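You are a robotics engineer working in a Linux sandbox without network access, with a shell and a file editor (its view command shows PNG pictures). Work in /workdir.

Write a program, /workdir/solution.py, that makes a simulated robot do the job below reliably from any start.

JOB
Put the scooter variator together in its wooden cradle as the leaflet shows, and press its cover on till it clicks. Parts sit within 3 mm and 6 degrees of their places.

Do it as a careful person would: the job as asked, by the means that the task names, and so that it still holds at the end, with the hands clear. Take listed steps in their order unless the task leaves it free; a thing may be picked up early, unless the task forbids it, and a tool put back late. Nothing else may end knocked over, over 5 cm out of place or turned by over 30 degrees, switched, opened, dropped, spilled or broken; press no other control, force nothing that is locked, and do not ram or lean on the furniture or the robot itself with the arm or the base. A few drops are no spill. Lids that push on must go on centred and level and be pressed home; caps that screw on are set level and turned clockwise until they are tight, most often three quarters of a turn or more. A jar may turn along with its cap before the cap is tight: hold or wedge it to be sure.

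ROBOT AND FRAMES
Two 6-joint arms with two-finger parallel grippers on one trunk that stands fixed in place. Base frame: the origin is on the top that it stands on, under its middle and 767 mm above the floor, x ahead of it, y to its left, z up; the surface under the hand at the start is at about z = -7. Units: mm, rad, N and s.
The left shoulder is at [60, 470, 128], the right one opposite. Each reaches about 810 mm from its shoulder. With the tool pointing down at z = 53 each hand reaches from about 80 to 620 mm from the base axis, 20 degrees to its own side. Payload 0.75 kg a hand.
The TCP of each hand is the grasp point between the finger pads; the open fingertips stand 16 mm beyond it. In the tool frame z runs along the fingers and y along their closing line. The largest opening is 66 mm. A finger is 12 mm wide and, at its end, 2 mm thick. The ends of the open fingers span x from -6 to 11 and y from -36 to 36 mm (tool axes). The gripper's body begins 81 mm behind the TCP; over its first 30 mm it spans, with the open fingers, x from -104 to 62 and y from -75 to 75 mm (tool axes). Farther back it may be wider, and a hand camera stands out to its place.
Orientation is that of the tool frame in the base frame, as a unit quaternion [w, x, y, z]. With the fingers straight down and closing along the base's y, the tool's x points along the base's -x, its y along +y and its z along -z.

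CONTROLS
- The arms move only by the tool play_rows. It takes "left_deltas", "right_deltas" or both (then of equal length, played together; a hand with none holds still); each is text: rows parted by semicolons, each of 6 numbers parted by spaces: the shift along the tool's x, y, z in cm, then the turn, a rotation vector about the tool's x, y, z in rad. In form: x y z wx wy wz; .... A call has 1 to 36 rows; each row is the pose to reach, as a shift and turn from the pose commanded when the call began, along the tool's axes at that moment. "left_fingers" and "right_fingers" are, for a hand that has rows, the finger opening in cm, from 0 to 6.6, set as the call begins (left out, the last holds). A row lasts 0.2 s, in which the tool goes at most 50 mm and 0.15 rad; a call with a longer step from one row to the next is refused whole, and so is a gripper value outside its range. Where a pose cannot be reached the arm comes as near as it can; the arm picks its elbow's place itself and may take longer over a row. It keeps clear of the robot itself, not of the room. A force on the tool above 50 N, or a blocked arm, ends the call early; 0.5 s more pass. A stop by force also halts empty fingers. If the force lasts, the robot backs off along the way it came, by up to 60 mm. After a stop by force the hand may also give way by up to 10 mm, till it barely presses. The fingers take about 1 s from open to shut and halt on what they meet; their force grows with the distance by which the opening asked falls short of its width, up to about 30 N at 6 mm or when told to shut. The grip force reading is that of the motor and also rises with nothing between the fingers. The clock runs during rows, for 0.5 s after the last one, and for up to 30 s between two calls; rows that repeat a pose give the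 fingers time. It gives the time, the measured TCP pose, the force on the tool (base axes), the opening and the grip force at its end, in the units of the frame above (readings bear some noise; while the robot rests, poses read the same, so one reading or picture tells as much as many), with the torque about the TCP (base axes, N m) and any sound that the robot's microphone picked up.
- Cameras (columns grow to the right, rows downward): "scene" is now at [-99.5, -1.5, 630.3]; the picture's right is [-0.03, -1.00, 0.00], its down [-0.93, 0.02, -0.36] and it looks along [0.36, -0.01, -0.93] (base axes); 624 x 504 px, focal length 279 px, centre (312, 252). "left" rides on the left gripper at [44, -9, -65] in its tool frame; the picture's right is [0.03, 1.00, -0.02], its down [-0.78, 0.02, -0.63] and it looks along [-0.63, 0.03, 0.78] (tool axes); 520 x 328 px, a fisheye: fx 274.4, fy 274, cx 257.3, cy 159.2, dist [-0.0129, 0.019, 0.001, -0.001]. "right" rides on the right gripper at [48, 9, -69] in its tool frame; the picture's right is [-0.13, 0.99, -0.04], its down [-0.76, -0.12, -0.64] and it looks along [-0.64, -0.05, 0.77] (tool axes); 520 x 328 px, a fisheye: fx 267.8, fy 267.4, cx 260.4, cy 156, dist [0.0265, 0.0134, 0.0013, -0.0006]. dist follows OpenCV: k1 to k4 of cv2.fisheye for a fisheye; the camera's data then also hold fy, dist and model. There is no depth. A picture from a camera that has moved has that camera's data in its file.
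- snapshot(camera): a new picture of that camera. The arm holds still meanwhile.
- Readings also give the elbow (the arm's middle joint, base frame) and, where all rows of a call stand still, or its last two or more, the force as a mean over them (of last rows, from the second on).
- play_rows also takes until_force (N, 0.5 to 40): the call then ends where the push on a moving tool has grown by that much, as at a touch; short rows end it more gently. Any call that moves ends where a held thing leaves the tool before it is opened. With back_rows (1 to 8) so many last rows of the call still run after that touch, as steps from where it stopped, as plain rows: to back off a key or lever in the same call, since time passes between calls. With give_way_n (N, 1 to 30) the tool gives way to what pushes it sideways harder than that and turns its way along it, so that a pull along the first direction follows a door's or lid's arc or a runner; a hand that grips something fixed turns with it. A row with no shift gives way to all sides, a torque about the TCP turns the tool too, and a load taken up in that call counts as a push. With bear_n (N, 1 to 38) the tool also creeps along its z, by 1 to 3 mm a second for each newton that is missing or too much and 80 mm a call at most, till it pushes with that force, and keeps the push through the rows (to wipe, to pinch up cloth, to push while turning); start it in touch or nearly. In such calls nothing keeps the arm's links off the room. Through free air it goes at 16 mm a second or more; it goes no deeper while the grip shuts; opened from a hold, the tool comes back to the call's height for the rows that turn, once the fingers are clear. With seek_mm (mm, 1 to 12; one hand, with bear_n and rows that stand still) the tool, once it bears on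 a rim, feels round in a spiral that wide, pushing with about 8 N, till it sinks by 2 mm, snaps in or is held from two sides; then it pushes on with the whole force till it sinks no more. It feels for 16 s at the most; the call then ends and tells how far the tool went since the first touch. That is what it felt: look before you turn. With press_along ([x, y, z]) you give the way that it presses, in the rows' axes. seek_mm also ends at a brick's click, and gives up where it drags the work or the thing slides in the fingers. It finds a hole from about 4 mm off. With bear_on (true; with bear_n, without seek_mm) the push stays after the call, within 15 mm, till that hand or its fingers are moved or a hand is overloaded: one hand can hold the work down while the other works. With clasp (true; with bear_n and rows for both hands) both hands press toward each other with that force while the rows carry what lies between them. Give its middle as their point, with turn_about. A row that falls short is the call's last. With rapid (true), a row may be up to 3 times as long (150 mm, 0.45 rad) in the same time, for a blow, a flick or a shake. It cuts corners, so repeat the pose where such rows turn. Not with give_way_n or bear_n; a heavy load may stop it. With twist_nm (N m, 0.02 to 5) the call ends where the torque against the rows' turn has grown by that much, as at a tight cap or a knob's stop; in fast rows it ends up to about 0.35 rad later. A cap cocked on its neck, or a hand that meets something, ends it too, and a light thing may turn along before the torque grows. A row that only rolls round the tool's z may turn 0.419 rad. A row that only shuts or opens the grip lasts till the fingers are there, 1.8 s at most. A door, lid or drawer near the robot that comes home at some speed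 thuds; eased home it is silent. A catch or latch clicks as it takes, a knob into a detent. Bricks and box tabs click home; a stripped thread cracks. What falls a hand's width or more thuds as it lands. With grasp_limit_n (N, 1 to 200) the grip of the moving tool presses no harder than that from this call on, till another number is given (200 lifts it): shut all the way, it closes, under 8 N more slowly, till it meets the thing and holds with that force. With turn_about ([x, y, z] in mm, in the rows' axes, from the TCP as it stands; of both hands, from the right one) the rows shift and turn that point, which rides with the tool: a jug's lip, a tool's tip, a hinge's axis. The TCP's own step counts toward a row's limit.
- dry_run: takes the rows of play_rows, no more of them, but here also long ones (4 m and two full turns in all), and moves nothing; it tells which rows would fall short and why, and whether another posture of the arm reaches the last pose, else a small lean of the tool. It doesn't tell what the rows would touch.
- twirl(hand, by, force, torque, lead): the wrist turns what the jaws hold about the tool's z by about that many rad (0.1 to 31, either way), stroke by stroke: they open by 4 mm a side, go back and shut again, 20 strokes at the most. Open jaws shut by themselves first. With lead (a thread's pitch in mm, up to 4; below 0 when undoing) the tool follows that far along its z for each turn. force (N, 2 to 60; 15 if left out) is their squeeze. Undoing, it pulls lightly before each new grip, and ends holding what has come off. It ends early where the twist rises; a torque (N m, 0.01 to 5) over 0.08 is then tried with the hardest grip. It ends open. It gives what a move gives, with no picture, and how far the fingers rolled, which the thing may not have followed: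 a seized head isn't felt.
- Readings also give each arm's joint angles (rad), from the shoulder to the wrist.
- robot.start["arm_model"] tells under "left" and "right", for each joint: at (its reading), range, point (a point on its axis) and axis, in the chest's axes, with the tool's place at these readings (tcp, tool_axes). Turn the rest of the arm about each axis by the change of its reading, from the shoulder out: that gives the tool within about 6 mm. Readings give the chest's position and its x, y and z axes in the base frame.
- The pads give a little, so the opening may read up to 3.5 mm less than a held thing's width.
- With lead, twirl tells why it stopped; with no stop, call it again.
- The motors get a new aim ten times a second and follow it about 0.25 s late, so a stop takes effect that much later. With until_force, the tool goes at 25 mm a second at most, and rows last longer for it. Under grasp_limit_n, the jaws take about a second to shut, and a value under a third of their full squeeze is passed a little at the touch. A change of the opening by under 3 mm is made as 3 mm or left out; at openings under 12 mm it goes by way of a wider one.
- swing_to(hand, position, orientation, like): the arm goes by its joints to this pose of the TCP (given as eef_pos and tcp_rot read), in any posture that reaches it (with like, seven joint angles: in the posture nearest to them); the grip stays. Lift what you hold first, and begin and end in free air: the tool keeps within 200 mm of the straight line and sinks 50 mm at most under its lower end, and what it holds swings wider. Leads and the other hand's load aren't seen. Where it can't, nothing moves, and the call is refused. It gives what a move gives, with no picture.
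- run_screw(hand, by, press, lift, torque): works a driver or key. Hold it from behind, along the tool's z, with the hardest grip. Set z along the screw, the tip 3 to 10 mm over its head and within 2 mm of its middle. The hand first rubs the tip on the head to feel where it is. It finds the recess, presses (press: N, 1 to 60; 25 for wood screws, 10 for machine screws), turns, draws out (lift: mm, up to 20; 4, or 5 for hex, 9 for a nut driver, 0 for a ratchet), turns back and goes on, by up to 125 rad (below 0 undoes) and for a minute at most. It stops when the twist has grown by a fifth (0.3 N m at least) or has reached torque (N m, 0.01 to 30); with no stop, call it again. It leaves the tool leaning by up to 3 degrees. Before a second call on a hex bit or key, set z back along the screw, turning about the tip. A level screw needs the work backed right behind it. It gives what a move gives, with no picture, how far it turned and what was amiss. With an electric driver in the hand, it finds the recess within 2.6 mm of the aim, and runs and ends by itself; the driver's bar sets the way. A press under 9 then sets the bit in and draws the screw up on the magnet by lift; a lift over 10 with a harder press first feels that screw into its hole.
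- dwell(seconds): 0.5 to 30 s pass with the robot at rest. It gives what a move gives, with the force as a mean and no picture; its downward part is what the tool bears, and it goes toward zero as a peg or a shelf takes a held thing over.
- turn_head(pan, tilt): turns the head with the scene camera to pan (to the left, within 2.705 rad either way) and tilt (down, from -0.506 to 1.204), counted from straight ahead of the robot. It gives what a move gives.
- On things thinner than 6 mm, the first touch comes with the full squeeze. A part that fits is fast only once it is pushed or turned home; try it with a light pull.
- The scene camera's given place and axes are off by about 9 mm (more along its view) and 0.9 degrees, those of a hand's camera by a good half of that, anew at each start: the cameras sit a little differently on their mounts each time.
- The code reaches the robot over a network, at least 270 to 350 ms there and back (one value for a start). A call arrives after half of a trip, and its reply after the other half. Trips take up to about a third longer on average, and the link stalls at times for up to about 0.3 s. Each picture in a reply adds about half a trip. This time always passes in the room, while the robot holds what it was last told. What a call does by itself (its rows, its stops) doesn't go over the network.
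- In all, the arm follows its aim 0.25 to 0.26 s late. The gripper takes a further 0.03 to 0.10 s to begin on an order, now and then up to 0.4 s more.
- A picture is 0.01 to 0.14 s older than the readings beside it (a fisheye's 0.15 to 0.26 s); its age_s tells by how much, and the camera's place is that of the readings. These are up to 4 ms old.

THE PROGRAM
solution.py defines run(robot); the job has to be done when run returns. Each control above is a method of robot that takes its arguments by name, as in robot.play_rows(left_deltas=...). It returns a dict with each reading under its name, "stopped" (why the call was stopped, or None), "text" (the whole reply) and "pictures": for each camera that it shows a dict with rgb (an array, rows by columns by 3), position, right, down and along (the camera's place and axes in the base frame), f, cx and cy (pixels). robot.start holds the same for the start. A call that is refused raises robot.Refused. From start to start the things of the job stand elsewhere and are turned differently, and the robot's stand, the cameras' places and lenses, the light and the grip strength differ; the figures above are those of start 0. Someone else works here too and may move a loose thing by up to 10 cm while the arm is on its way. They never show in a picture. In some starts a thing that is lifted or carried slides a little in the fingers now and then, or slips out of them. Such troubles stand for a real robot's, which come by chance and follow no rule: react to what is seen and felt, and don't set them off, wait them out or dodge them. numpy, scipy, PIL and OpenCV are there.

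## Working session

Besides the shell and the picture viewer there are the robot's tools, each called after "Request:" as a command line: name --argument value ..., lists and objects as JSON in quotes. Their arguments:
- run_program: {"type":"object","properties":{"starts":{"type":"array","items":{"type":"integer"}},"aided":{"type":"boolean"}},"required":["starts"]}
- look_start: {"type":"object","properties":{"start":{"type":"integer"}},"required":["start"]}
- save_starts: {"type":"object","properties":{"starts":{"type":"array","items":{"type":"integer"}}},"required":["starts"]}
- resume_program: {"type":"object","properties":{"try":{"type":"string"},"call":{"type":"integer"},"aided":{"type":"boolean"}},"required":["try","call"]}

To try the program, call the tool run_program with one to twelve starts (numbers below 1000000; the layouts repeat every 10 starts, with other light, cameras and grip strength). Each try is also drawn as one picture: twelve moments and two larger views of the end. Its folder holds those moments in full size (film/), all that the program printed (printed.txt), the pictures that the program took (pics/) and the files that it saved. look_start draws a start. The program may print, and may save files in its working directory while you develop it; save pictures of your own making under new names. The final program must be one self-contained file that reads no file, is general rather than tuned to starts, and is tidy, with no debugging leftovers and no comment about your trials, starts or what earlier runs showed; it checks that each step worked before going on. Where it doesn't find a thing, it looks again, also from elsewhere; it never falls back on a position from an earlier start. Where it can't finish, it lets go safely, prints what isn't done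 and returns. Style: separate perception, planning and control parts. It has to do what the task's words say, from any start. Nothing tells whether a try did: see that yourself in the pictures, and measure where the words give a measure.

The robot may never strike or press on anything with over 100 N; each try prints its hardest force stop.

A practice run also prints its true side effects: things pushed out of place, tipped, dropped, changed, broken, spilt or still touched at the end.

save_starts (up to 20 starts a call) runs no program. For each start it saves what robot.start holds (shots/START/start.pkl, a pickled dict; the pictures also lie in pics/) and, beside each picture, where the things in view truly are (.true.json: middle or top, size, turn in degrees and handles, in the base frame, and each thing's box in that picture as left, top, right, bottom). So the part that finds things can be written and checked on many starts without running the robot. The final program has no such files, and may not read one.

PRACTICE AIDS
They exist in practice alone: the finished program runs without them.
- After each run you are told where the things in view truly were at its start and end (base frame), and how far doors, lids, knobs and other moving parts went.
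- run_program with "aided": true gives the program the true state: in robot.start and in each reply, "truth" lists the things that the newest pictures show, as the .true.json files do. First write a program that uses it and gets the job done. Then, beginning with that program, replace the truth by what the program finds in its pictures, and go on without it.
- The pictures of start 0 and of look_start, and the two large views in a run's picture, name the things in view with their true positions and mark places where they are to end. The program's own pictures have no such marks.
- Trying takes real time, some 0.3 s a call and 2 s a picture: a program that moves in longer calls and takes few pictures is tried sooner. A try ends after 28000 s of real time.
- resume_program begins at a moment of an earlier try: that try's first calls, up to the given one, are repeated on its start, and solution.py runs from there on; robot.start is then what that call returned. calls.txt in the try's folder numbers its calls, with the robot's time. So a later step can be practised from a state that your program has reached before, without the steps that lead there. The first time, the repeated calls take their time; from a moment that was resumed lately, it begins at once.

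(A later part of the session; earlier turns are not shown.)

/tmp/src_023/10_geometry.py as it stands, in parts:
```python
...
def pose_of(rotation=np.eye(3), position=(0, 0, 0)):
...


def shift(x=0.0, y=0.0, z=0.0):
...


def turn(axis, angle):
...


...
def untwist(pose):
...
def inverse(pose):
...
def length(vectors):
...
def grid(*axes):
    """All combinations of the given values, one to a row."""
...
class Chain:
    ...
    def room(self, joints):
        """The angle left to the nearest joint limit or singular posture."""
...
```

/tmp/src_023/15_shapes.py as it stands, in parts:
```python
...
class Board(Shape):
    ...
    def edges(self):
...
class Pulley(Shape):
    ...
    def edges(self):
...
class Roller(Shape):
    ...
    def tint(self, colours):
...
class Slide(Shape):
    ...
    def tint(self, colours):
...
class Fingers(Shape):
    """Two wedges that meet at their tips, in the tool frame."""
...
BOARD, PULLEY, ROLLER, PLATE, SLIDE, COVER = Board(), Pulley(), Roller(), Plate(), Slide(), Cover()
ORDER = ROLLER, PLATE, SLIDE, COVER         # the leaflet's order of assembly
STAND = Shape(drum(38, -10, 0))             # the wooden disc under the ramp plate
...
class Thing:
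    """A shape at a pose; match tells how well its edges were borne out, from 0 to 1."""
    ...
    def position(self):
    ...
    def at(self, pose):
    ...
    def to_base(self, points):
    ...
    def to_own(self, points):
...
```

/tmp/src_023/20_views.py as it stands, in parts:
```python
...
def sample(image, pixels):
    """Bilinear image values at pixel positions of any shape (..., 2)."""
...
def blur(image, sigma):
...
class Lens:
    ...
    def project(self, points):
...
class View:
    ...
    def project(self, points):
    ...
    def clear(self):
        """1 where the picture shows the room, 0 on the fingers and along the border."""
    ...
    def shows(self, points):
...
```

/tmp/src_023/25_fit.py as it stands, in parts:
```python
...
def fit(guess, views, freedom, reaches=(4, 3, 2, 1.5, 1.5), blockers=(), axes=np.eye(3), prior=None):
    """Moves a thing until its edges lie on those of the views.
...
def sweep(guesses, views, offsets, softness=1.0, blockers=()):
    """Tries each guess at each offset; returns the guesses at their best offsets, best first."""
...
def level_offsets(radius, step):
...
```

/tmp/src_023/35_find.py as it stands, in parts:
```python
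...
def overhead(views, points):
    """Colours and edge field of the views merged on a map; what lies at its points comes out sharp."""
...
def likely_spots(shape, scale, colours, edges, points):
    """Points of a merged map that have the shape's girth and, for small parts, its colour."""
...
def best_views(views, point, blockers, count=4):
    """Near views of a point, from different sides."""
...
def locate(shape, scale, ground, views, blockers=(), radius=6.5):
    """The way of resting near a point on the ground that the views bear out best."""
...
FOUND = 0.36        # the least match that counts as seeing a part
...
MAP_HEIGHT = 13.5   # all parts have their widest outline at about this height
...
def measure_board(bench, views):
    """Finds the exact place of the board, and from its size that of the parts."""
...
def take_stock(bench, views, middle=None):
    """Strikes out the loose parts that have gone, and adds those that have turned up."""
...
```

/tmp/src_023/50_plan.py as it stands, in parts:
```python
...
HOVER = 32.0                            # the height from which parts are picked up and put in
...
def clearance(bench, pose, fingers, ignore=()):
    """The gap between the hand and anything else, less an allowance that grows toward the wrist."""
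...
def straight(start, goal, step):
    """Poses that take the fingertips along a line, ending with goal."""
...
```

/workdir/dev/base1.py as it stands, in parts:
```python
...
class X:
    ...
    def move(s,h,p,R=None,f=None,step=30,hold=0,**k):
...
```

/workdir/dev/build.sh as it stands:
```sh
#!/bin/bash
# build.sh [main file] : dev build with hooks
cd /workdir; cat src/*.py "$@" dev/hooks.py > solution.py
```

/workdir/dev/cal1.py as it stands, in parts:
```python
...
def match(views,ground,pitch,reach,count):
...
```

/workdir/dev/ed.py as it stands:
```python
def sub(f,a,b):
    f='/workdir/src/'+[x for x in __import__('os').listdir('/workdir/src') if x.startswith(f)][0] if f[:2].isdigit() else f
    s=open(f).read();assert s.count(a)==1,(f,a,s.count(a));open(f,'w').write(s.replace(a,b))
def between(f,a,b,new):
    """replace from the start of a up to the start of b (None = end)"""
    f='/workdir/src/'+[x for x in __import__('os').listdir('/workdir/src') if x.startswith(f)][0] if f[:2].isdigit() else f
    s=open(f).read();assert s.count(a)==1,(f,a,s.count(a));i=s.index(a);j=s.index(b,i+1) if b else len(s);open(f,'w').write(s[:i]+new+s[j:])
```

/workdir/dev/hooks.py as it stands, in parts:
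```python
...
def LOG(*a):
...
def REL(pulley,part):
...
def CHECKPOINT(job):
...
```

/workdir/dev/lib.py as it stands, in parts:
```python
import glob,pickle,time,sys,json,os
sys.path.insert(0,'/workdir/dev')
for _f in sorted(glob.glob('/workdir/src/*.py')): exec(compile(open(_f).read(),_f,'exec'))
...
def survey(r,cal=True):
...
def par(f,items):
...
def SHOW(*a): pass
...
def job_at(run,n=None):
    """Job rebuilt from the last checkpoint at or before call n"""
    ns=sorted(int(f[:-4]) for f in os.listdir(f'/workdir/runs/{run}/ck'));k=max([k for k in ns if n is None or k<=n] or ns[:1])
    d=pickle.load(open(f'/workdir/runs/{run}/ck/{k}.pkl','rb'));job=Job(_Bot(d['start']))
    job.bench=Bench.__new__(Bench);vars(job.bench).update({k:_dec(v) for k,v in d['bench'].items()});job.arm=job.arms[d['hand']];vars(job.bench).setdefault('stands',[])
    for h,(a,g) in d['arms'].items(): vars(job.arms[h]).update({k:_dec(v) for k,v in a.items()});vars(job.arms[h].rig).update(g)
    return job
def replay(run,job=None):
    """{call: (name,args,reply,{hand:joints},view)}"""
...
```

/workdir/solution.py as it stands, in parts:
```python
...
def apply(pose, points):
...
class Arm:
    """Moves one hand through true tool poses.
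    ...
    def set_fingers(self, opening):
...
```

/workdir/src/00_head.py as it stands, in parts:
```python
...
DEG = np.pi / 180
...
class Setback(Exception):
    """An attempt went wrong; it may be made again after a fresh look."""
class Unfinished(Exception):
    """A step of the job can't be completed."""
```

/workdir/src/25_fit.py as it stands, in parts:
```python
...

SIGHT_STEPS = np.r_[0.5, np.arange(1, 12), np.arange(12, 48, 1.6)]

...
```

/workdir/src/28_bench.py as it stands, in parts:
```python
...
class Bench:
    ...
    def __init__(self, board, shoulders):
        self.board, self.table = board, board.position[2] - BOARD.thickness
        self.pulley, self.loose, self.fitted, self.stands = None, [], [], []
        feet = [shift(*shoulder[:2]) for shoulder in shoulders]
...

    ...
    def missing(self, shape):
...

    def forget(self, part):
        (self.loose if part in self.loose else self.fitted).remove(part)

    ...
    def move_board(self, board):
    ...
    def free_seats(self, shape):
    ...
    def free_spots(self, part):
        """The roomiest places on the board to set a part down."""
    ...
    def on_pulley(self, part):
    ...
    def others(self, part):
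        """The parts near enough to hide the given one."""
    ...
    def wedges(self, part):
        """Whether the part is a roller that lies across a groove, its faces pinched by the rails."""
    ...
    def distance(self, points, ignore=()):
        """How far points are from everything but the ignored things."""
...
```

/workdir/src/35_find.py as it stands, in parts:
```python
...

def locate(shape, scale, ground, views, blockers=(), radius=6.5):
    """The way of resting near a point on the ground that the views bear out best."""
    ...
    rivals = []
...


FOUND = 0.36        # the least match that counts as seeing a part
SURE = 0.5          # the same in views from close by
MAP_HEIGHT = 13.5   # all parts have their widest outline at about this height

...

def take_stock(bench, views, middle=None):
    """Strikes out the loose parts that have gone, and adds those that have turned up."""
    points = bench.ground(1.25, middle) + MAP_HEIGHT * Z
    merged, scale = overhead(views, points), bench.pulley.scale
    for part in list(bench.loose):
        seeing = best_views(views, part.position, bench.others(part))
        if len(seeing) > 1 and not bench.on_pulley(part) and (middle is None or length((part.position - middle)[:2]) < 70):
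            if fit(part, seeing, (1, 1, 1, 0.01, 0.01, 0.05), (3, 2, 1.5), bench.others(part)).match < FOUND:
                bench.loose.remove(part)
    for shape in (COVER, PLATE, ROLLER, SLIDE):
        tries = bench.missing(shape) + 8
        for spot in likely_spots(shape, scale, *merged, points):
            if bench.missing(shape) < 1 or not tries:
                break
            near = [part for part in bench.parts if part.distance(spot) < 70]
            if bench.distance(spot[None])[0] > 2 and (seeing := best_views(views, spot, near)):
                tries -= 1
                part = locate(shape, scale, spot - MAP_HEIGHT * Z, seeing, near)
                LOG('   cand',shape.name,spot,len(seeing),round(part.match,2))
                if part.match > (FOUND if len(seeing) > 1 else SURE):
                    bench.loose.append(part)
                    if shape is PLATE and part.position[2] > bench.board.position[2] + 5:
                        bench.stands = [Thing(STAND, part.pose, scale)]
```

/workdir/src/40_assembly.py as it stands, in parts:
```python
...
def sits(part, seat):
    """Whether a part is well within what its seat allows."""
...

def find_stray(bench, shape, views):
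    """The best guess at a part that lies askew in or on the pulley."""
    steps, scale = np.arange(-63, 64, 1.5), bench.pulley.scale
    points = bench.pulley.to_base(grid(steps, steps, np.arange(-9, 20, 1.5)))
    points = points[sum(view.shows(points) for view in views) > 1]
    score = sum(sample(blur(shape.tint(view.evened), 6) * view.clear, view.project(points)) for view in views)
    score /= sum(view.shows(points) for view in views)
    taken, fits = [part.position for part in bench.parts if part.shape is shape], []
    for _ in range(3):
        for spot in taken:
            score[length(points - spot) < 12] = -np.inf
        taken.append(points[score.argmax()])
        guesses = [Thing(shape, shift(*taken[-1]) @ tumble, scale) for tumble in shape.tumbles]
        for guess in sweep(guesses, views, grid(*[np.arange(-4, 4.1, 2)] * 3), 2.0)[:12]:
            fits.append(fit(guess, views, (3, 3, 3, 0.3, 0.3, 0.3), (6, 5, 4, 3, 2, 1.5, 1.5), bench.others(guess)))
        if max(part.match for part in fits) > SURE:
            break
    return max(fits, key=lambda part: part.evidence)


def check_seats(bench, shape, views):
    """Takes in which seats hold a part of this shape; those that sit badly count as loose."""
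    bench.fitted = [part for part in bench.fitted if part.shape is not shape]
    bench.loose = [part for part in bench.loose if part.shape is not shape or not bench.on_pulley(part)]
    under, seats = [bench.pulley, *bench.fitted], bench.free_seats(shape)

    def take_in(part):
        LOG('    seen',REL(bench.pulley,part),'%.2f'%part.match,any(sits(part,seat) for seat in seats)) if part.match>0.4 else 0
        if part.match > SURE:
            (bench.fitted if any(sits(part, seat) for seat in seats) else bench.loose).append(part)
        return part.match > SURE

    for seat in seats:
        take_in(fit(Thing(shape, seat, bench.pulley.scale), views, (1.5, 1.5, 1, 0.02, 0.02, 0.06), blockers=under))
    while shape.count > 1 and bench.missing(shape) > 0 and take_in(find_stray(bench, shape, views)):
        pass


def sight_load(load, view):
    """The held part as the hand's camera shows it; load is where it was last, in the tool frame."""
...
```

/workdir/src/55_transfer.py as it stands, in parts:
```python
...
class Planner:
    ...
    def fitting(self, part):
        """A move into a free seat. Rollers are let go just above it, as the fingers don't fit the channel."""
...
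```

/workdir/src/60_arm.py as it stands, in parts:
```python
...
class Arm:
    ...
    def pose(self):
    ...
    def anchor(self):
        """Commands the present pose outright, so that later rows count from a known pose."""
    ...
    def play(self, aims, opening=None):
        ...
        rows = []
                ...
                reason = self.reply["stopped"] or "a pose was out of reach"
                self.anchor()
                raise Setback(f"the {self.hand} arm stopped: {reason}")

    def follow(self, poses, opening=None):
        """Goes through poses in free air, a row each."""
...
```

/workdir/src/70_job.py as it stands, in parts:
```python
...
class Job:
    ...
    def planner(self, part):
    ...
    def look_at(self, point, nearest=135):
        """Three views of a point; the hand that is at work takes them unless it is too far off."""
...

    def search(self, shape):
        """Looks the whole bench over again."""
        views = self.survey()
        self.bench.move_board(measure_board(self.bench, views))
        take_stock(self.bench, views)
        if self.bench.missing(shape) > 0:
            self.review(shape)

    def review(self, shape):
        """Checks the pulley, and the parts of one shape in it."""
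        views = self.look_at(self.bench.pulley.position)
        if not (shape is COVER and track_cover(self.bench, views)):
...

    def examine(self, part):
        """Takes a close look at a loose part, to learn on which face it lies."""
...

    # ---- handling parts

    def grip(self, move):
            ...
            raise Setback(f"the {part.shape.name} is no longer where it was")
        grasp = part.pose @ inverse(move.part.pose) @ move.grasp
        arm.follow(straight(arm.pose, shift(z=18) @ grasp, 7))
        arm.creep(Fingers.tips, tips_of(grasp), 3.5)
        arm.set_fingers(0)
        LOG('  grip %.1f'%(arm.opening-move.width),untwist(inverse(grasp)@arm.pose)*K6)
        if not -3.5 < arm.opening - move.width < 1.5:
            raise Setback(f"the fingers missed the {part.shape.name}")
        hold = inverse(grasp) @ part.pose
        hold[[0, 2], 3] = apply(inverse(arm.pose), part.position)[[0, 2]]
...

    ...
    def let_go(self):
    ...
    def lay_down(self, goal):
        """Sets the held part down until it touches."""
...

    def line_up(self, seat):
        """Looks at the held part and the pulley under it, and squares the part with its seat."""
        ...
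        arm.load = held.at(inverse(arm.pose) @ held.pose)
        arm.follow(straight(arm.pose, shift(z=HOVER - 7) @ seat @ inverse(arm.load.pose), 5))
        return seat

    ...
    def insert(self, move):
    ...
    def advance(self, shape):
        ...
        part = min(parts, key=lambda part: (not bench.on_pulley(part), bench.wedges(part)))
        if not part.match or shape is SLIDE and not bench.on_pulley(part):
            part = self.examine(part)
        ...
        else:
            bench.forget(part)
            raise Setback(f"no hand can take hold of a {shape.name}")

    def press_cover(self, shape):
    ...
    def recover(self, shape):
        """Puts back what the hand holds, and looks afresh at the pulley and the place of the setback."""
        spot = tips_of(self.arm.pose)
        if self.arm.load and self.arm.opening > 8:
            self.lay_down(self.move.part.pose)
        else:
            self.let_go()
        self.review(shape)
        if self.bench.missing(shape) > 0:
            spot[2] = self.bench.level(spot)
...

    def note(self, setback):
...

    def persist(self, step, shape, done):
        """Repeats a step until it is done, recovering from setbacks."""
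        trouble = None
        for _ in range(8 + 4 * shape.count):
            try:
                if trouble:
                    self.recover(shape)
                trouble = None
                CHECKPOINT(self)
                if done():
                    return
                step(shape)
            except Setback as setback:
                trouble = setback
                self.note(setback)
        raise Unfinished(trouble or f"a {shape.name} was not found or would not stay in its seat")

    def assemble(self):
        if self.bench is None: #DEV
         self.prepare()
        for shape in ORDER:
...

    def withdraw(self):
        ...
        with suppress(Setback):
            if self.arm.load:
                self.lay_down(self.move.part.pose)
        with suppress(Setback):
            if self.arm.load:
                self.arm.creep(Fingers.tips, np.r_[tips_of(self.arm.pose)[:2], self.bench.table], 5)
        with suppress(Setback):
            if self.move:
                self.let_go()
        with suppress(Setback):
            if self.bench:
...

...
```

View /tmp/a.png

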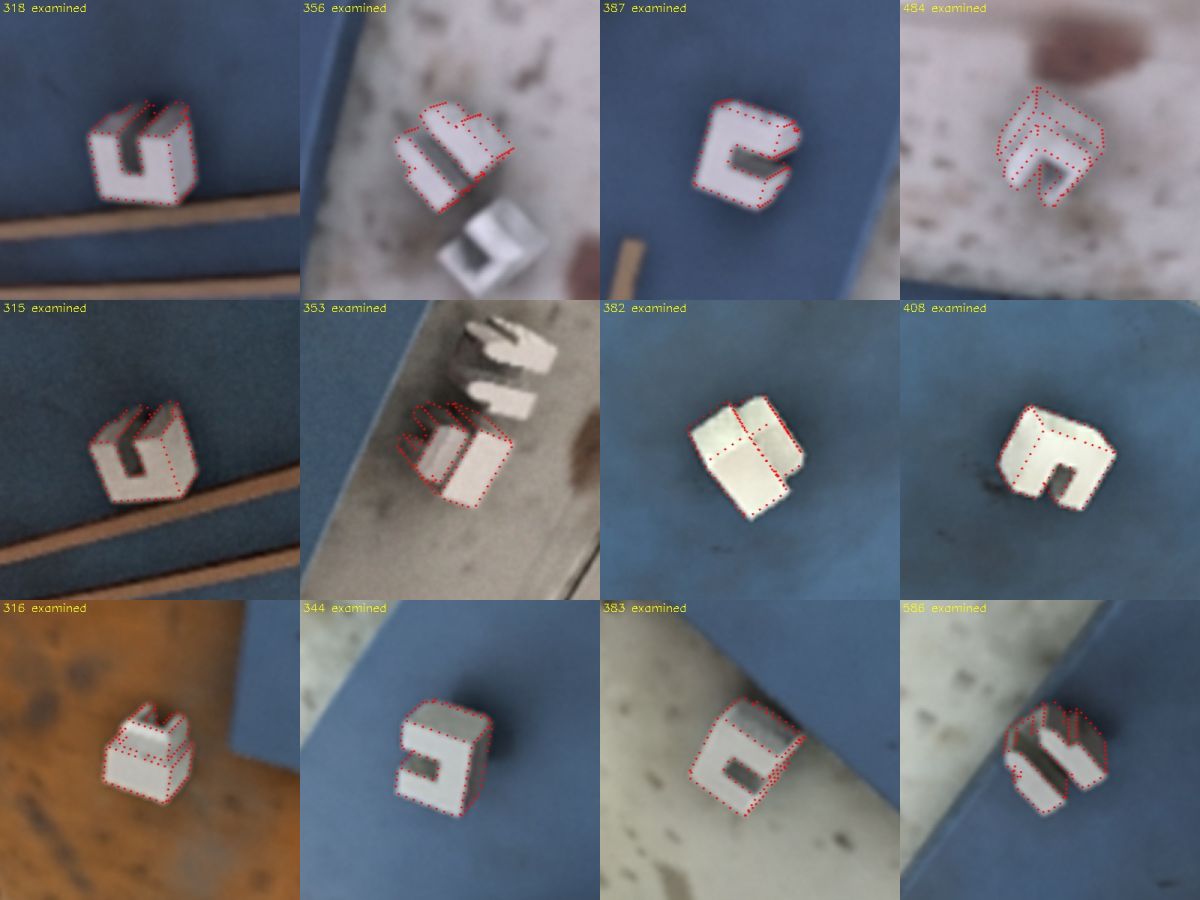

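```bash
cd /workdir && grep -v creep runs/023_start74/log.txt | awk -F'[][ ]' '$2>=300 && $2<=400' | cut -c1-200 | grep -v seen; grep -v creep runs/023_start72/log.txt | awk -F'[][ ]' '$2>=60 && $2<=90' | cut -c1-200 | tail -12; grep -h "left the tool" runs/0{13,14,15,19,20,21,22}*/log.txt | grep SETB | head
```

```text
[302 526]   track [ 0.13  0.1  -0.08  0.05  0.02 -0.01] 0.80
[302 526]   review 6 truth (r26.2 a151 z-8 y150 t90) (r25.8 a90 z-8 y89 t90) (r24.4 a-91 z-8 y-91 t90) (r25.1 a31 z-8 y29 t90) (r24.1 a-31 z-8 y-30 t90) (r25.5 a-152 z-8 y-150 t90) pyaw -84.0
[302 526] CHECKPOINT
[302 526] CHECKPOINT
[302 526] insert ramp plate [ -48.17 -107.41   10.91] right yaw -29 pitch -8 room 0.85 -> yaw 67 pitch -8 room 0.60 w 26.7/35.7
[309 548]   track [ 0.58  0.16  0.49 -0.11 -0.04  0.01] 0.81
[311 553]   hover [-0.01  0.31 -0.01  0.    0.   -0.16] 0.76
[320 564]   grip -0.3 [ 0.59 -0.19  0.99 -0.24  0.1   0.23]
[322 568] !! play_rows stopped in row 6 (right hand): the held thing left the tool; the commanded pose is now the measured one ['stopped in row 6 (right hand): the held thing left the tool; the comman
[323 569] SETBACK the right arm stopped: stopped in row 6 (right hand): the held thing left the tool; the commanded pose is now the measured one
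[331 582]   track [ 0.02  0.06 -0.1  -0.06  0.    0.05] 0.79
[331 582]   review 6 truth pyaw -84.0
[337 594]    cand ramp plate [207.35 -67.25  14.88] 3 0.73
[337 594]   looked round; missing 0
[337 594] CHECKPOINT
[337 594] insert ramp plate [-45.89 -95.9   10.59] right yaw -22 pitch -8 room 0.82 -> yaw 67 pitch -8 room 0.60 w 26.7/35.7
[339 600]   hover [-0.04  0.1   0.21  0.   -0.   -0.04] 0.73
[347 609]   grip -0.3 [-0.27 -0.66  1.36  0.35  0.16 -0.24]
[350 615]   held [-0.11  0.1   0.19] [-0.48 -0.22  0.33] 0.59 pulley [-0.14 -0.36] -0.08 0.59
[361 627]   down left 0.1 r 0.60 a -25.4 z 0.07 yaw -239.7 tilt 0.3
[370 642]   track [-0.15  0.06 -0.04 -0.1   0.01 -0.09] 0.74
[370 642]   review 7 truth (r1.4 a99 z6 y-150 t0) pyaw -84.0
[370 642] CHECKPOINT
[370 642] CHECKPOINT
[377 662]   examined [-97.36 156.58   8.26] [0.01 0.   1.  ] 0.69
[377 662] insert slide piece [-97.36 156.58   8.26] left yaw -4 pitch 0 room 0.62 -> yaw 7 pitch -0 room 0.77 w 15.0/24.0
[380 673]   hover [-2.9  -1.12  0.02  0.01  0.    0.92] 0.02
[380 673] SETBACK the slide piece is no longer where it was
[388 687]   track [-0.16 -0.2  -0.16 -0.04 -0.01  0.02] 0.76
[388 687]   review 7 truth pyaw -84.0
[394 710]    cand slide piece [155.58 125.75  14.88] 3 0.7
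[394 710]   looked round; missing 0
[394 710] CHECKPOINT
[400 722]   examined [-57.51 209.97   8.49] [-0.01  0.    1.  ] 0.65
[400 722] insert slide piece [-57.51 209.97   8.49] left yaw -83 pitch -0 room 0.60 -> yaw 7 pitch 0 room 0.77 w 15.0/24.0
[60 110] CHECKPOINT
[60 110] insert roller [  44.98 -113.3     9.97] right yaw -238 pitch -0 room 0.76 -> yaw 36 pitch -12 room 0.59 w 13.7/22.7
[67 153]   track [ 0.12 -0.68  0.03 -0.23  0.17 -0.11] 0.83
[69 161]   hover [ 0.79  2.74  0.08  0.   -0.03  1.05] 0.04
[69 161] SETBACK the roller is no longer where it was
[77 176]   track [-0.06  0.59 -0.15  0.    0.07  0.19] 0.81
[77 176]   review 0 truth pyaw -84.0
[83 191]    cand roller [338.15 -33.56  14.65] 3 0.87
[83 191]   looked round; missing 0
[83 191] CHECKPOINT
[83 191] insert roller [-26.21 205.32  10.5 ] left yaw -189 pitch 0 room 0.68 -> yaw -84 pitch -12 room 0.73 w 13.7/22.7
[90 208]   track [-0.04  0.02  0.01 -0.09  0.09 -0.11] 0.83
```

```bash
cd /workdir && cat > /tmp/e3.py <<'E'
import sys;sys.path.insert(0,'/workdir/dev')
from ed import *
sub('28','self.pulley, self.loose, self.fitted, self.stands = None, [], [], []','self.pulley, self.loose, self.fitted, self.stands, self.phantoms = None, [], [], [], []')
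sub('28','''    def forget(self, part):''','''    def clashes(self, part):
        """Whether a part would lie within a small one that is known already."""
        return any(other.shape.count > 1 and other.distance(part.position) < 4.5 for other in self.parts)

    def admit(self, part):
        """Adds a loose part that is missing; a faint one isn't believed where a closer look found nothing."""
        refuted = part.match < SURE and any(length(part.position - spot) < 8 for spot in self.phantoms)
        if part.match > FOUND and self.missing(part.shape) > 0 and not self.clashes(part) and not refuted:
            self.loose.append(part)
            if part.shape is PLATE and not self.stands and part.position[2] > self.board.position[2] + 5:
                self.stands.append(Thing(STAND, part.pose, part.scale))

    def forget(self, part):''')
between('35','FOUND = 0.36','MAP_HEIGHT =','')
sub('25','''SIGHT_STEPS =''','''FOUND = 0.36        # the least match that counts as seeing a part
SURE = 0.5          # a match that leaves no doubt
SIGHT_STEPS =''')
between('35','def locate(','MAP_HEIGHT =','''def locate(shape, scale, ground, views, blockers=()):
    """The way of resting near a point on the ground that the views bear out best; it may be askew."""
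    guesses = [Thing(shape, pose_of(rest[:3, :3], ground + scale * rest[:3, 3]), scale) for rest in shape.rests]
    rivals = []
    for guess in sweep(guesses, views, level_offsets(10, 1.5), 1.0, blockers):
        if len(rivals) < 6 and all(length(untwist(inverse(rival.pose) @ guess.pose)[3:]) > 0.6 for rival in rivals):
            rivals.append(guess)
    level, askew = (max((fit(guess, views, (3, 3, 2, tilt, tilt, 0.2), reaches, blockers) for guess in rivals),
                        key=lambda thing: thing.evidence)
                    for tilt, reaches in ((0.02, (3, 2, 1.5, 1.5)), (0.3, (6, 5, 4, 3, 2, 1.5, 1.5))))
    return askew if askew.match > max(SURE, level.match + 0.1) else level


''')
between('35','def take_stock(',None,'''def take_stock(bench, views, middle=None):
    """Strikes out the loose parts that have gone and adds those that have turned up; returns fainter finds."""
    points = bench.ground(1.25, middle) + MAP_HEIGHT * Z
    merged, scale, suspects = overhead(views, points), bench.pulley.scale, []
    for part in list(bench.loose):
        seeing = best_views(views, part.position, bench.others(part))
        if len(seeing) > 1 and not bench.on_pulley(part) and (middle is None or length((part.position - middle)[:2]) < 70):
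            if fit(part, seeing, (1, 1, 1, 0.01, 0.01, 0.05), (3, 2, 1.5), bench.others(part)).match < 0.8 * FOUND:
                bench.loose.remove(part)
    for shape in (COVER, PLATE, ROLLER, SLIDE):
        faint = []
        for spot in likely_spots(shape, scale, *merged, points):
            if bench.missing(shape) < 1 or len(faint) > 24:
                break
            near = [part for part in bench.parts if part.distance(spot) < 70]
            if bench.distance(spot[None])[0] > 2 and (seeing := best_views(views, spot, near)):
                part = locate(shape, scale, spot - MAP_HEIGHT * Z, seeing, near)
                part.match -= 0.14 * (len(seeing) == 1)
                LOG('   cand',shape.name,spot,len(seeing),round(part.match,2)) if part.match>0.3 else 0
                (bench.admit if part.match > SURE else faint.append)(part)
        for part in sorted(faint, key=lambda part: -part.match):
            (bench.admit if part.match > FOUND else suspects.append)(part)
    return suspects


''')
between('40','def find_stray(','def sight_load(','''def find_stray(bench, shape, views):
    """A part that lies askew in or on the pulley, if one is seen."""
    steps, scale = np.arange(-63, 64, 1.5), bench.pulley.scale
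    points = bench.pulley.to_base(grid(steps, steps, np.arange(-9, 20, 1.5)))
    points = points[sum(view.shows(points) for view in views) > 1]
    score = sum(sample(blur(shape.tint(view.evened), 6) * view.clear, view.project(points)) for view in views)
    score /= sum(view.shows(points) for view in views)
    taken = [part.position for part in bench.parts if part.shape is shape]
    for _ in range(3):
        for spot in taken:
            score[length(points - spot) < 12] = -np.inf
        taken.append(points[score.argmax()])
        guesses = [Thing(shape, shift(*taken[-1]) @ tumble, scale) for tumble in shape.tumbles]
        fits = [fit(guess, views, (3, 3, 3, 0.3, 0.3, 0.3), (6, 5, 4, 3, 2, 1.5, 1.5), bench.others(guess))
                for guess in sweep(guesses, views, grid(*[np.arange(-4, 4.1, 2)] * 3), 2.0)[:12]]
        if fits := [part for part in fits if part.match > SURE and not bench.clashes(part)]:
            return max(fits, key=lambda part: part.evidence)
    return None


def check_seats(bench, shape, views):
    """Takes in which seats hold a part of this shape; those that sit badly count as loose."""
    bench.fitted = [part for part in bench.fitted if part.shape is not shape]
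    bench.loose = [part for part in bench.loose if part.shape is not shape or not bench.on_pulley(part)]
    under, seats = [bench.pulley, *bench.fitted], bench.free_seats(shape)

    def take_in(part):
        LOG('    seen',REL(bench.pulley,part),'%.2f'%part.match,any(sits(part,seat) for seat in seats)) if part.match>0.4 else 0
        if part.match > SURE:
            (bench.fitted if any(sits(part, seat) for seat in seats) else bench.loose).append(part)

    for seat in seats:
        take_in(fit(Thing(shape, seat, bench.pulley.scale), views, (1.5, 1.5, 1, 0.02, 0.02, 0.06), blockers=under))
    while shape.count > 1 and bench.missing(shape) > 0 and (stray := find_stray(bench, shape, views)):
        LOG('    stray')
        take_in(stray)


''')
between('70','    def search(','    def review(','''    def search(self, shape):
        """Looks the whole bench over again, and then closely at what may be a missing part."""
        views = self.survey()
        self.bench.move_board(measure_board(self.bench, views))
        for suspect in [part for part in take_stock(self.bench, views) if part.shape is shape][:3]:
            if self.bench.missing(shape) > 0:
                with suppress(Setback):
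                    self.examine(suspect)
        self.review(shape)

''')
between('70','    def examine(','    # ---- handling','''    def examine(self, guess):
        """Takes a close look at a loose part, to learn on which face it lies."""
        bench = self.bench
        views = self.look_at(guess.position)
        bench.forget(guess)
        ground = np.r_[guess.position[:2], bench.level(guess.position)]
        part = locate(guess.shape, guess.scale, ground, views, bench.others(guess))
        LOG('  examined',bench.board.to_own(part.position),part.pose[2,:3],'%.2f'%part.match);SHOW('examined',views[-1],part)
        bench.admit(part)
        if part not in bench.loose:
            bench.phantoms.append(guess.position)
            raise Setback(f"the {part.shape.name} is not where it was expected")
        return part

''')
sub('28','''        (self.loose if part in self.loose else self.fitted).remove(part)''','''        self.loose, self.fitted = ([other for other in parts if other is not part] for parts in (self.loose, self.fitted))''')
sub('70','if not part.match or shape is SLIDE and not bench.on_pulley(part):','if (part.match < SURE or shape is SLIDE) and not bench.on_pulley(part):')
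sub('70','''        if not -3.5 < arm.opening - move.width < 1.5:
''','''        if not -3.5 < arm.opening - move.width < 1.5:
            bench.phantoms += [part.position] * (arm.opening < 3)
''')
E
python3 /tmp/e3.py
```

```text
(no output)
```

```bash
cd /workdir && cat > /tmp/e4.py <<'E'
import sys;sys.path.insert(0,'/workdir/dev')
from ed import *
between('40','def sight_load(',None,'''def sight_load(load, view):
    """The held part as the hand's camera shows it; load is where it was last, in the tool frame."""
    axes, steps, pivot = view.tool[:3, :3], np.arange(-5, 5.1), shift(*Fingers.tips - 3 * Z)
    steady = fit(load.at(view.tool @ load.pose), [view], (1, 0.3, 0.5, 0.02, 0.1, 0.03), axes=axes)
    guesses = [load.at(view.tool @ pivot @ turn(Y, angle * DEG) @ inverse(pivot) @ load.pose)
               for angle in ([0] if load.shape is ROLLER else range(-30, 31, 2))]
    slid = sweep(guesses, [view], grid(steps, [0], steps) @ axes.T)[0]
    slid = fit(slid, [view], (2, 0.3, 2, 0.02, 0.1, 0.03), axes=axes)
    return slid if slid.match > steady.match + 0.03 else steady


''')
E
python3 /tmp/e4.py; sed -i "s/vars(job.bench).setdefault('stands',\[\])/vars(job.bench).setdefault('stands',[]);vars(job.bench).setdefault('phantoms',[])/" dev/lib.py dev/hooks.py
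cat > /tmp/t3.py <<'E'
from lib import *
import re
def f(r):
    R=replay(r);out=[];rng=np.random.default_rng(1)
    for l in open(f'runs/{r}/log.txt'):
        m=re.match(r'\[(\d+) \d+\]   held',l)
        if not m: continue
        n=int(m[1]);job=job_at(r,n);b=job.bench;v=R[n][4]
        shape=next(s for s in ORDER if b.free_seats(s));parts=[p for p in b.loose if p.shape is shape]
        part=min(parts,key=lambda p:(not b.on_pulley(p),b.wedges(p)));mv=job.planner(part).fitting(part)
        if not mv: continue
        load=part.at(inverse(mv.grasp)@part.pose);t=fit(load.at(v.tool@load.pose),[v],(1,.3,.5,.02,.1,.03),axes=v.tool[:3,:3])
        if t.match<.45: continue
        h=sight_load(load,v);e=lambda h:np.r_[(h.position-t.position)@v.tool[:3,:3],untwist(inverse(v.tool)@h.pose@inverse(t.pose)@v.tool)[4]/DEG][[0,2,3]]
        row=[shape.name[:5],'%.2f'%t.match,e(h)]
        for k in range(3):
            d=rng.uniform(-1,1,3)*(3,3,20*(shape is not ROLLER));pv=shift(*Fingers.tips-3*Z)
            h=sight_load(load.at(shift(d[0],0,d[1])@pv@turn(Y,d[2]*DEG)@inverse(pv)@inverse(v.tool)@t.pose),v);row+=[d.round(),e(h).round(1)]
        if shape is not ROLLER or len(out)<2: out.append(' '.join(map(str,row)))
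    return '\n'.join(out)
print('\n'.join(par(f,['023_start71','023_start72','023_start79','023_start80'])))
E
time dev/py /tmp/t3.py | sed 's/  */ /g'
```

```text
rolle 0.88 [0. 0. 0.] [ 0. 3. -0.] [-1.2 2.5 0. ] [ 3. -1. -0.] [ 0.4 -1.1 0. ] [ 2. -1. 0.] [ 0.2 -0.4 0. ]
rolle 0.93 [0. 0. 0.] [-3. 2. 0.] [-0.7 1.2 -0. ] [-1. 2. -0.] [-0.6 1.2 -0. ] [-0. -2. -0.] [ 0.9 -1.6 0. ]
ramp 0.68 [0. 0. 0.] [ 0. 0. 10.] [-0. -0. -0.] [-2. 2. 7.] [-0.1 0.1 0. ] [ 2. -2. 12.] [ 0. -0. -0.]
slide 0.54 [0. 0. 0.] [-2. -3. 14.] [-0.7 1.4 -0.1] [ 2. 2. -1.] [-0.7 1.2 -0.1] [-1. -3. 6.] [-0.6 1.1 -0.2]
slide 0.81 [0. 0. 0.] [ 1. 2. -9.] [ 0.1 -0.2 -0.1] [-2. 1. 12.] [-0.5 0.9 0.3] [ 3. -2. -1.] [-0. 0.1 -0.1]
slide 0.78 [ 0. 0. -0.] [ 2. -0. 4.] [ 0.1 -0.1 -0. ] [-3. 1. 17.] [-0.5 0.8 0.3] [2. 2. 6.] [ 0. -0. -0.]
cover 0.85 [0. 0. 0.] [ -2. 2. -12.] [ 0. -0. -0.] [ 2. -3. 13.] [ 0. -0. -0.] [-2. -1. -7.] [ 0. -0. -0.]
rolle 0.88 [ 0. 0. -0.] [ 0. 3. -0.] [-1.1 2.1 0. ] [ 3. -1. -0.] [-0.2 0.3 -0. ] [ 2. -1. 0.] [ 0.2 -0.4 0. ]
rolle 0.93 [0. 0. 0.] [-3. 2. 0.] [-0.9 1.4 -0. ] [-1. 2. -0.] [-0.8 1.8 0. ] [-0. -2. -0.] [ 0.6 -1.8 0. ]
ramp 0.47 [ 0. 0. -0.] [-2. -3. 14.] [ 0. -0.1 0. ] [ 2. 2. -1.] [ 0. -0.1 0. ] [-1. -3. 6.] [ 0. -0. 0.]
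slide 0.86 [ 0. 0. -0.] [ 1. 2. -9.] [ 0.1 -0.2 -0. ] [-2. 1. 12.] [-0.3 0.7 0.2] [ 3. -2. -1.] [ 0.9 -1.9 -0.2]
slide 0.68 [ 0. 0. -0.] [ 2. -0. 4.] [-0.7 1.5 0.4] [-3. 1. 17.] [-0.6 1.3 0.4] [2. 2. 6.] [-0.6 1.3 0.4]
rolle 0.93 [0. 0. 0.] [ 0. 3. -0.] [-0.9 2.2 -0.1] [ 3. -1. -0.] [ 0.4 -1.5 -0. ] [ 2. -1. 0.] [ 0.1 -0.3 0.1]
rolle 0.82 [0. 0. 0.] [-3. 2. 0.] [-1.2 1.6 0. ] [-1. 2. -0.] [-0.9 1.4 0. ] [-0. -2. -0.] [ 1. -1.9 -0. ]
ramp 0.60 [ 0. 0. -0.] [-2. -3. 14.] [ 0. -0. 0.] [ 2. 2. -1.] [ 0. 0. -0.] [-1. -3. 6.] [ 0. 0. -0.]
slide 0.79 [ 0. 0. -0.] [ 1. 2. -9.] [ 0.3 -0.7 -0.2] [-2. 1. 12.] [-0.4 0.7 0.4] [ 3. -2. -1.] [ 1. -2. -0.5]
slide 0.55 [0. 0. 0.] [ 2. -0. 4.] [-2.4 2.3 -5.8] [-3. 1. 17.] [ 2.2 -3.5 1.5] [2. 2. 6.] [-2. 1.8 -5.4]
slide 0.73 [ 0. 0. -0.] [ -2. 2. -12.] [-1.2 1.6 -1.5] [ 2. -3. 13.] [-0.6 0.7 -1.3] [-2. -1. -7.] [-0.2 0.4 -0.2]
cover 0.81 [0. 0. 0.] [ 1. -2. -4.] [ 0. -0. 0.] [-3. -1. -3.] [ 0. -0. 0.] [-2. 1. -5.] [ 0. -0. 0.]
rolle 0.90 [0. 0. 0.] [ 0. 3. -0.] [-1. 2.2 -0. ] [ 3. -1. -0.] [-0.3 0.7 0.1] [ 2. -1. 0.] [ 0.2 -0.4 0. ]
rolle 0.89 [0. 0. 0.] [-3. 2. 0.] [-0.9 1.5 -0. ] [-1. 2. -0.] [-0.8 1.4 -0. ] [-0. -2. -0.] [-0. 0.1 -0. ]
ramp 0.71 [ 0. 0. -0.] [-2. -3. 14.] [ 0. -0.1 0. ] [ 2. 2. -1.] [ 0. -0.1 0. ] [-1. -3. 6.] [ 0. -0.1 0. ]
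slide 0.86 [0. 0. 0.] [ 1. 2. -9.] [ 0.2 -0.3 -0.1] [-2. 1. 12.] [-0.2 0.4 0.2] [ 3. -2. -1.] [ 0.1 -0.1 -0. ]
slide 0.80 [ 0. 0. -0.] [ 2. -0. 4.] [-0.2 0.3 -0.2] [-3. 1. 17.] [-0.8 1.2 1.4] [2. 2. 6.] [-0.6 0.5 -2.1]
slide 0.74 [ 0. 0. -0.] [ -2. 2. -12.] [-0.9 1.6 -0.4] [ 2. -3. 13.] [-0.4 1.1 1.7] [-2. -1. -7.] [-1.1 2. 0.1]
cover 0.89 [0. 0. 0.] [ 1. -2. -4.] [ 0. -0.1 0. ] [-3. -1. -3.] [ 0. -0.1 0. ] [-2. 1. -5.] [ 0. -0.1 0. ]
real	0m15.370s
user	0m27.732s
sys	0m0.554s
```

```bash
cd /workdir && awk -F'[][ ]' '$2>=923 && $2<=962' runs/023_start73/log.txt| cut -c1-170
```

```text
[923 1864]   track [ 0.18  0.08  0.13 -0.03  0.07  0.04] 0.78
[923 1864]     seen r 37.83 a -0.4 z 3.26 yaw 0.5 tilt 0.4 0.82 True
[923 1864]     seen r 36.29 a 120.1 z 3.19 yaw -239.7 tilt 0.3 0.80 True
[923 1864]     seen r 37.66 a 121.1 z 4.60 yaw -236.8 tilt 11.4 0.52 False
[923 1864]   review 9 truth (r39.4 a120 z4 y121 t0) (r38.2 a-120 z4 y-119 t0) pyaw -84.0
[923 1864] CHECKPOINT
[923 1864] insert slide piece [-37.67  -2.96  36.75] left yaw -171 pitch -16 room 0.62 -> yaw -54 pitch -5 room 0.57 w 15.4/24.4
[926 1882]   hover [-0.18 -0.5   0.04 -0.71  0.06 -3.51] 0.60
[928 1886]       creep [-0.05  0.34 14.26] sink 3.5 [-0.3, 0.2, 2.9]
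[929 1887]       creep [ 0.15  0.34 11.9 ] sink 2.7 [1.5, -1.1, 2.6]
[930 1888]       creep [0.7  0.39 9.51] sink 3.4 [1.3, -1.7, 2.5]
[931 1889]       creep [-0.18 -0.13  4.99] sink 4.0 [-0.7, -0.8, 3.7]
[932 1890]       creep [-0.19 -0.16  2.01] sink 3.4 [1.5, -0.8, 2.3]
[933 1891]       creep [-0.02 -0.16 -0.47] sink 1.9 [1.0, -1.5, 2.5]
[934 1892]   grip -1.2 [-0.04  0.11  0.61  0.09  0.23  0.04]
[937 1899]   held [1.71 0.07 0.61] [-0.56 10.33 -0.14] 0.72 pulley [0.1  0.42] 0.01 0.69
[939 1902]       creep [-0.2  -0.62 18.72] sink 2.5 [4.9, -11.5, 0.1]
[940 1903]       creep [-0.75 -0.64 16.07] sink 3.2 [5.0, -11.5, -0.5]
[941 1904]       creep [-1.07 -0.67 14.11] sink 3.2 [5.6, -10.8, -0.2]
[942 1905]       creep [ 0.12 -0.33 14.17] sink 3.2 [3.4, -6.9, 0.6]
[943 1906]       creep [-0.07 -0.28 12.5 ] sink 3.2 [4.7, -7.7, 0.9]
[944 1908]       creep [-0.12  0.4  10.63] sink 3.2 [2.5, -7.1, 2.3]
[945 1908]       creep [0.47 0.03 9.72] sink 3.2 [2.8, -6.1, 1.7]
[946 1910]       creep [0.07 0.13 7.63] sink 3.2 [1.7, -4.6, 1.4]
[947 1911]       creep [0.59 0.32 6.86] sink 3.2 [2.0, -2.4, 2.8]
[948 1912]       creep [0.06 0.18 4.33] sink 3.2 [1.8, -1.2, 4.0]
[949 1913]       creep [-0.    0.42  1.49] sink 2.6 [0.8, -0.3, 2.3]
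[950 1914]       creep [0.73 0.43 0.6 ] sink 1.1 [0.7, -0.2, 2.6]
[951 1915]       creep [0.66 0.33 0.18] sink 1.1 [1.2, -1.1, 4.5]
[951 1915]   down left 0.2 r 37.71 a -119.2 z 3.55 yaw -120.0 tilt 1.0
[960 1930]   track [ 0.13 -0.56 -0.13  0.11  0.12 -0.23] 0.81
[960 1930]     seen r 37.74 a -0.4 z 3.14 yaw -0.5 tilt 0.9 0.81 True
[960 1930]     seen r 38.09 a -120.1 z 2.95 yaw -120.6 tilt 0.5 0.74 True
[960 1930]   review 9 truth (r39.4 a120 z4 y120 t0) (r39.4 a-0 z4 y0 t0) pyaw -84.0
[960 1930] CHECKPOINT
```

```bash
cd /workdir && cat > /tmp/e5.py <<'E'
import sys;sys.path.insert(0,'/workdir/dev')
from ed import *
sub('70','''        grasp = part.pose @ inverse(move.part.pose) @ move.grasp
''','''        grasp = part.pose @ inverse(move.part.pose) @ move.grasp
        self.move = replace(move, part=part, grasp=grasp)
''')
sub('70','''    def line_up(self, seat):''','''    def put_back(self):
        """Sets the held part down where it was taken; one out of the pulley goes to a free spot."""
        arm, part, grasp = self.arm, self.move.part, self.move.grasp
        if self.bench.on_pulley(part):
            foot = np.r_[part.position[:2], part.to_base(part.shape.edges[:, :3])[:, 2].min()]
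            grasp = max((shift(*spot - foot) @ grasp for spot in self.bench.free_spots(part)),
                        key=arm.rig.room, default=grasp)
        self.lay_down(grasp @ arm.load.pose)

    def line_up(self, seat):''')
sub('70','''        if self.arm.load and self.arm.opening > 8:
            self.lay_down(self.move.part.pose)
        else:
            self.let_go()
        self.review(shape)
''','''        if self.arm.load:
            self.put_back()
        else:
            self.let_go()
        try:
            self.review(shape)
        except Setback:
            self.search(shape)
''')
sub('70','''            if self.arm.load:
                self.lay_down(self.move.part.pose)''','''            if self.arm.load:
                self.put_back()''')
sub('60','''                self.anchor()
                raise Setback''','''                self.anchor()
                if "left the tool" in reason:
                    self.load = None
                raise Setback''')
between('70','    def persist(','    def assemble(','''    def persist(self, step, shape, done):
        """Repeats a step until it is done, recovering from setbacks."""
        trouble = None
        for _ in range(10 + 5 * shape.count):
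            earlier = self.move
            try:
                if trouble:
                    self.recover(shape)
                trouble = None
                CHECKPOINT(self)
                if done():
                    return
                step(shape)
            except Setback as setback:
                trouble = setback
                self.note(setback)
                self.failed += [self.move] * (self.move is not earlier)
        raise Unfinished(trouble or f"a {shape.name} was not found or would not stay in its seat")

''')
sub('70','''            bench.forget(part)
            raise Setback(f"no hand''','''            bench.forget(part)
            self.failed.clear()
            raise Setback(f"no hand''')
sub('70','''        arm.follow(straight(arm.pose, shift(z=HOVER - 7) @ seat @ inverse(arm.load.pose), 5))
''','''        final = seat @ inverse(arm.load.pose)
        if arm.rig.room(final) < 0.03 or clearance(bench, final, Fingers(arm.opening + 2)) < -1.5:
            raise Setback(f"the {held.shape.name} has turned too far in the fingers")
        arm.follow(straight(arm.pose, shift(z=HOVER - 7) @ final, 5))
''')
E
python3 /tmp/e5.py; awk -F'[][ ]' '$2>=462 && $2<=586' runs/023_start76/log.txt| cut -c1-170 | grep -v "creep \[.* [1-9][0-9]\.[0-9 ]*\] sink\|sink 3.[5-9]\|sink 4"
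```

```text
[464 760]       creep [0.68 0.58 2.48] sink 2.8 [0.7, -0.6, 3.1]
[465 761]       creep [-0.75  0.83 -1.05] sink 1.5 [1.5, -1.5, 2.0]
[466 763]   grip -0.2 [ 1.44  0.14  0.79 -0.26 -1.   -0.19]
[469 769]   held [0.   0.02 0.74] [ 0.79  1.33 -0.84] 0.57 pulley [ 0.07 -0.57] 0.00 0.04
[477 778]       creep [-0.13  0.68  8.59] sink 3.0 [0.7, -1.1, 2.1]
[478 779]       creep [0.2  0.64 5.2 ] sink 2.9 [0.7, -1.9, 1.8]
[479 780]       creep [-0.24  0.21  3.22] sink 2.3 [0.3, -0.7, 3.6]
[480 781]       creep [0.19 0.52 1.27] sink 2.6 [-0.2, -0.6, 4.1]
[481 782]       creep [ 0.3   0.82 -0.21] sink 1.1 [0.6, -0.8, 3.5]
[481 782]       sidle [ 0.43  3.51 -0.21] [0.6, -0.8, 3.5]
[482 783]       sidle [ 0.72  0.55 -0.96] [0.9, -0.8, 2.4]
[482 783]   down left -0.2 r 0.93 a -180.0 z 2.81 yaw 15.3 tilt 6.1
[491 798]     seen r 0.54 a -27.9 z -1.98 yaw -0.0 tilt 2.0 0.61 False
[491 798]   review 10 truth (r2.2 a82 z14 y-140 t5) pyaw -85.0
[491 798] CHECKPOINT
[491 798] insert cover [ 0.22  0.95 29.33] left yaw -55 pitch 0 room 0.87 -> yaw -160 pitch 0 room 0.88 w 36.6/45.6
[493 801]   hover [ 0.98 -1.97  0.14  0.05 -0.02 -1.42] 0.72
[500 809]       creep [ 0.12 -0.13 -0.14] sink 1.2 [0.6, -1.3, 3.9]
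[501 810]   grip 0.1 [ 0.38 -0.07  0.65  0.07 -0.08  0.01]
[504 816]   held [ 0.53 -0.99  0.16] [ 2.43  0.89 -0.06] 0.81 pulley [0.01 0.04] -0.00 0.01
[514 827]       creep [-0.2  -0.18  7.88] sink 3.2 [1.4, -1.5, 2.1]
[515 828]       creep [ 0.99 -0.08  5.99] sink 3.2 [-0.4, -1.1, 3.2]
[516 830]       creep [-0.01 -0.2   2.06] sink 3.2 [0.3, 0.6, 2.0]
[517 830]       creep [ 0.34 -0.17  1.31] sink 1.2 [1.2, -1.1, 2.1]
[518 832]       creep [ 0.34 -0.16  0.25] sink 1.1 [0.7, -1.2, 2.7]
[518 832]       sidle [0.53 2.54 0.25] [0.7, -1.2, 2.7]
[519 832]       sidle [ 0.47  0.36 -0.07] [-0.4, 0.2, 1.6]
[519 832]   down left 0.2 r 0.93 a 171.1 z 3.69 yaw -104.7 tilt 5.8
[528 846]     seen r 0.63 a -142.8 z -1.98 yaw -0.1 tilt 4.2 0.80 False
[528 846]   review 10 truth (r1.0 a55 z12 y116 t4) pyaw -85.0
[528 846] CHECKPOINT
[528 846] insert cover [-0.16  0.04 29.33] left yaw -70 pitch 0 room 0.85 -> yaw 20 pitch -0 room 0.87 w 36.6/45.6
[530 850]   hover [ 0.27 -0.08 -0.04 -0.11  0.14  2.31] 0.81
[535 856]       creep [-0.46 -0.09  4.03] sink 3.4 [0.0, -1.1, 3.1]
[536 857]       creep [-0.56 -0.03  1.02] sink 3.4 [0.2, -1.2, 3.4]
[537 858]       creep [-0.23  0.17 -0.33] sink 1.1 [0.4, -0.8, 2.7]
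[538 859]   grip -0.2 [ 0.27  0.12  1.68  0.    0.33 -0.32]
[541 865]   held [0.02 0.07 0.32] [0.04 0.5  0.  ] 0.81 pulley [0. 0.] 0.00 0.00
[549 874]       creep [0.18 0.28 8.02] sink 2.9 [0.3, 0.3, 1.6]
[550 875]       creep [0.17 0.35 4.93] sink 2.8 [-0.2, -1.7, 2.5]
[551 876]       creep [0.46 0.4  2.6 ] sink 2.4 [1.0, -0.2, 2.6]
[552 877]       creep [-0.39  0.38 -0.4 ] sink 2.5 [0.4, -1.2, 2.0]
[552 877]       sidle [-0.24  3.07 -0.4 ] [0.4, -1.2, 2.0]
[553 878]       sidle [-0.41  0.87 -1.14] [0.9, 1.1, 2.2]
[554 879]       sidle [-0.41  0.87 -1.14] [0.2, 1.0, 1.8]
[555 880]       sidle [-0.16  0.79 -1.22] [1.1, 0.3, 1.2]
[556 881]   down left -0.4 r 0.49 a 128.1 z 2.56 yaw -269.5 tilt 5.8
[565 896]     seen r 0.00 a 79.7 z -4.09 yaw -0.0 tilt 0.1 0.81 True
[565 896]   review 11 truth (r0.0 a55 z10 y-155 t0) pyaw -85.0
[565 896] CHECKPOINT
[565 896] CHECKPOINT
[567 900]   hover [-0.04 -0.13  0.04 -0.    0.    0.01] 0.81
[571 905]       creep [0.22 0.54 7.27] sink 3.4 [0.7, -0.9, 3.1]
[572 906]       creep [-0.22  0.2   4.86] sink 3.2 [1.0, -0.7, 2.9]
[574 908]       creep [-0.51  0.2  -0.67] sink 1.1 [1.3, -0.9, 4.0]
[575 909]   grip -0.2 [ 0.24  0.48  2.11  0.   -0.11 -0.15]
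[576 910] !! play_rows None ['heard: snap']
[576 910]       press [283.46  98.9   54.17] [0.8, -2.9, 3.8]
[577 911]       press [283.5   98.84  53.93] [0.5, -0.8, 7.9]
[585 925]     seen r 0.00 a 144.8 z -5.29 yaw -0.0 tilt 0.2 0.80 True
[585 925]   review 11 truth (r0.0 a55 z10 y-155 t0) pyaw -85.0
[585 925] CHECKPOINT
[586 930] end; cpu 61
```

```bash
cd /workdir && cat > dev/drop.py <<'E'

_play=Arm.play;_DROP={}
def _dplay(self,aims,opening=None):
    rng=_DROP.setdefault('rng',None) or np.random.default_rng(int(abs(sum(self.robot.start['pictures']['left']['position']))*100));_DROP['rng']=rng
    s=self.load and self.load.shape
    if s and len(aims)>3 and _DROP.get(s,0)<(2 if s.count>1 else 1) and rng.random()<{ROLLER:.012,SLIDE:.025,PLATE:.05,COVER:.05}[s]*len(aims):
        _DROP[s]=_DROP.get(s,0)+1;k=rng.integers(2,len(aims));_play(self,aims[:k])
        LOG('!! injected drop',s.name,apply(self.pose,self.load.position));self.load=None
        _play(self,aims[k:k+1],self.opening+6);self.set_fingers(0)
        raise Setback('injected')
    _play(self,aims,opening)
Arm.play=_dplay
E
dev/build.sh dev/drop.py; python3 -m pyflakes solution.py 2>/dev/null | head
```

```text
(no output)
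```

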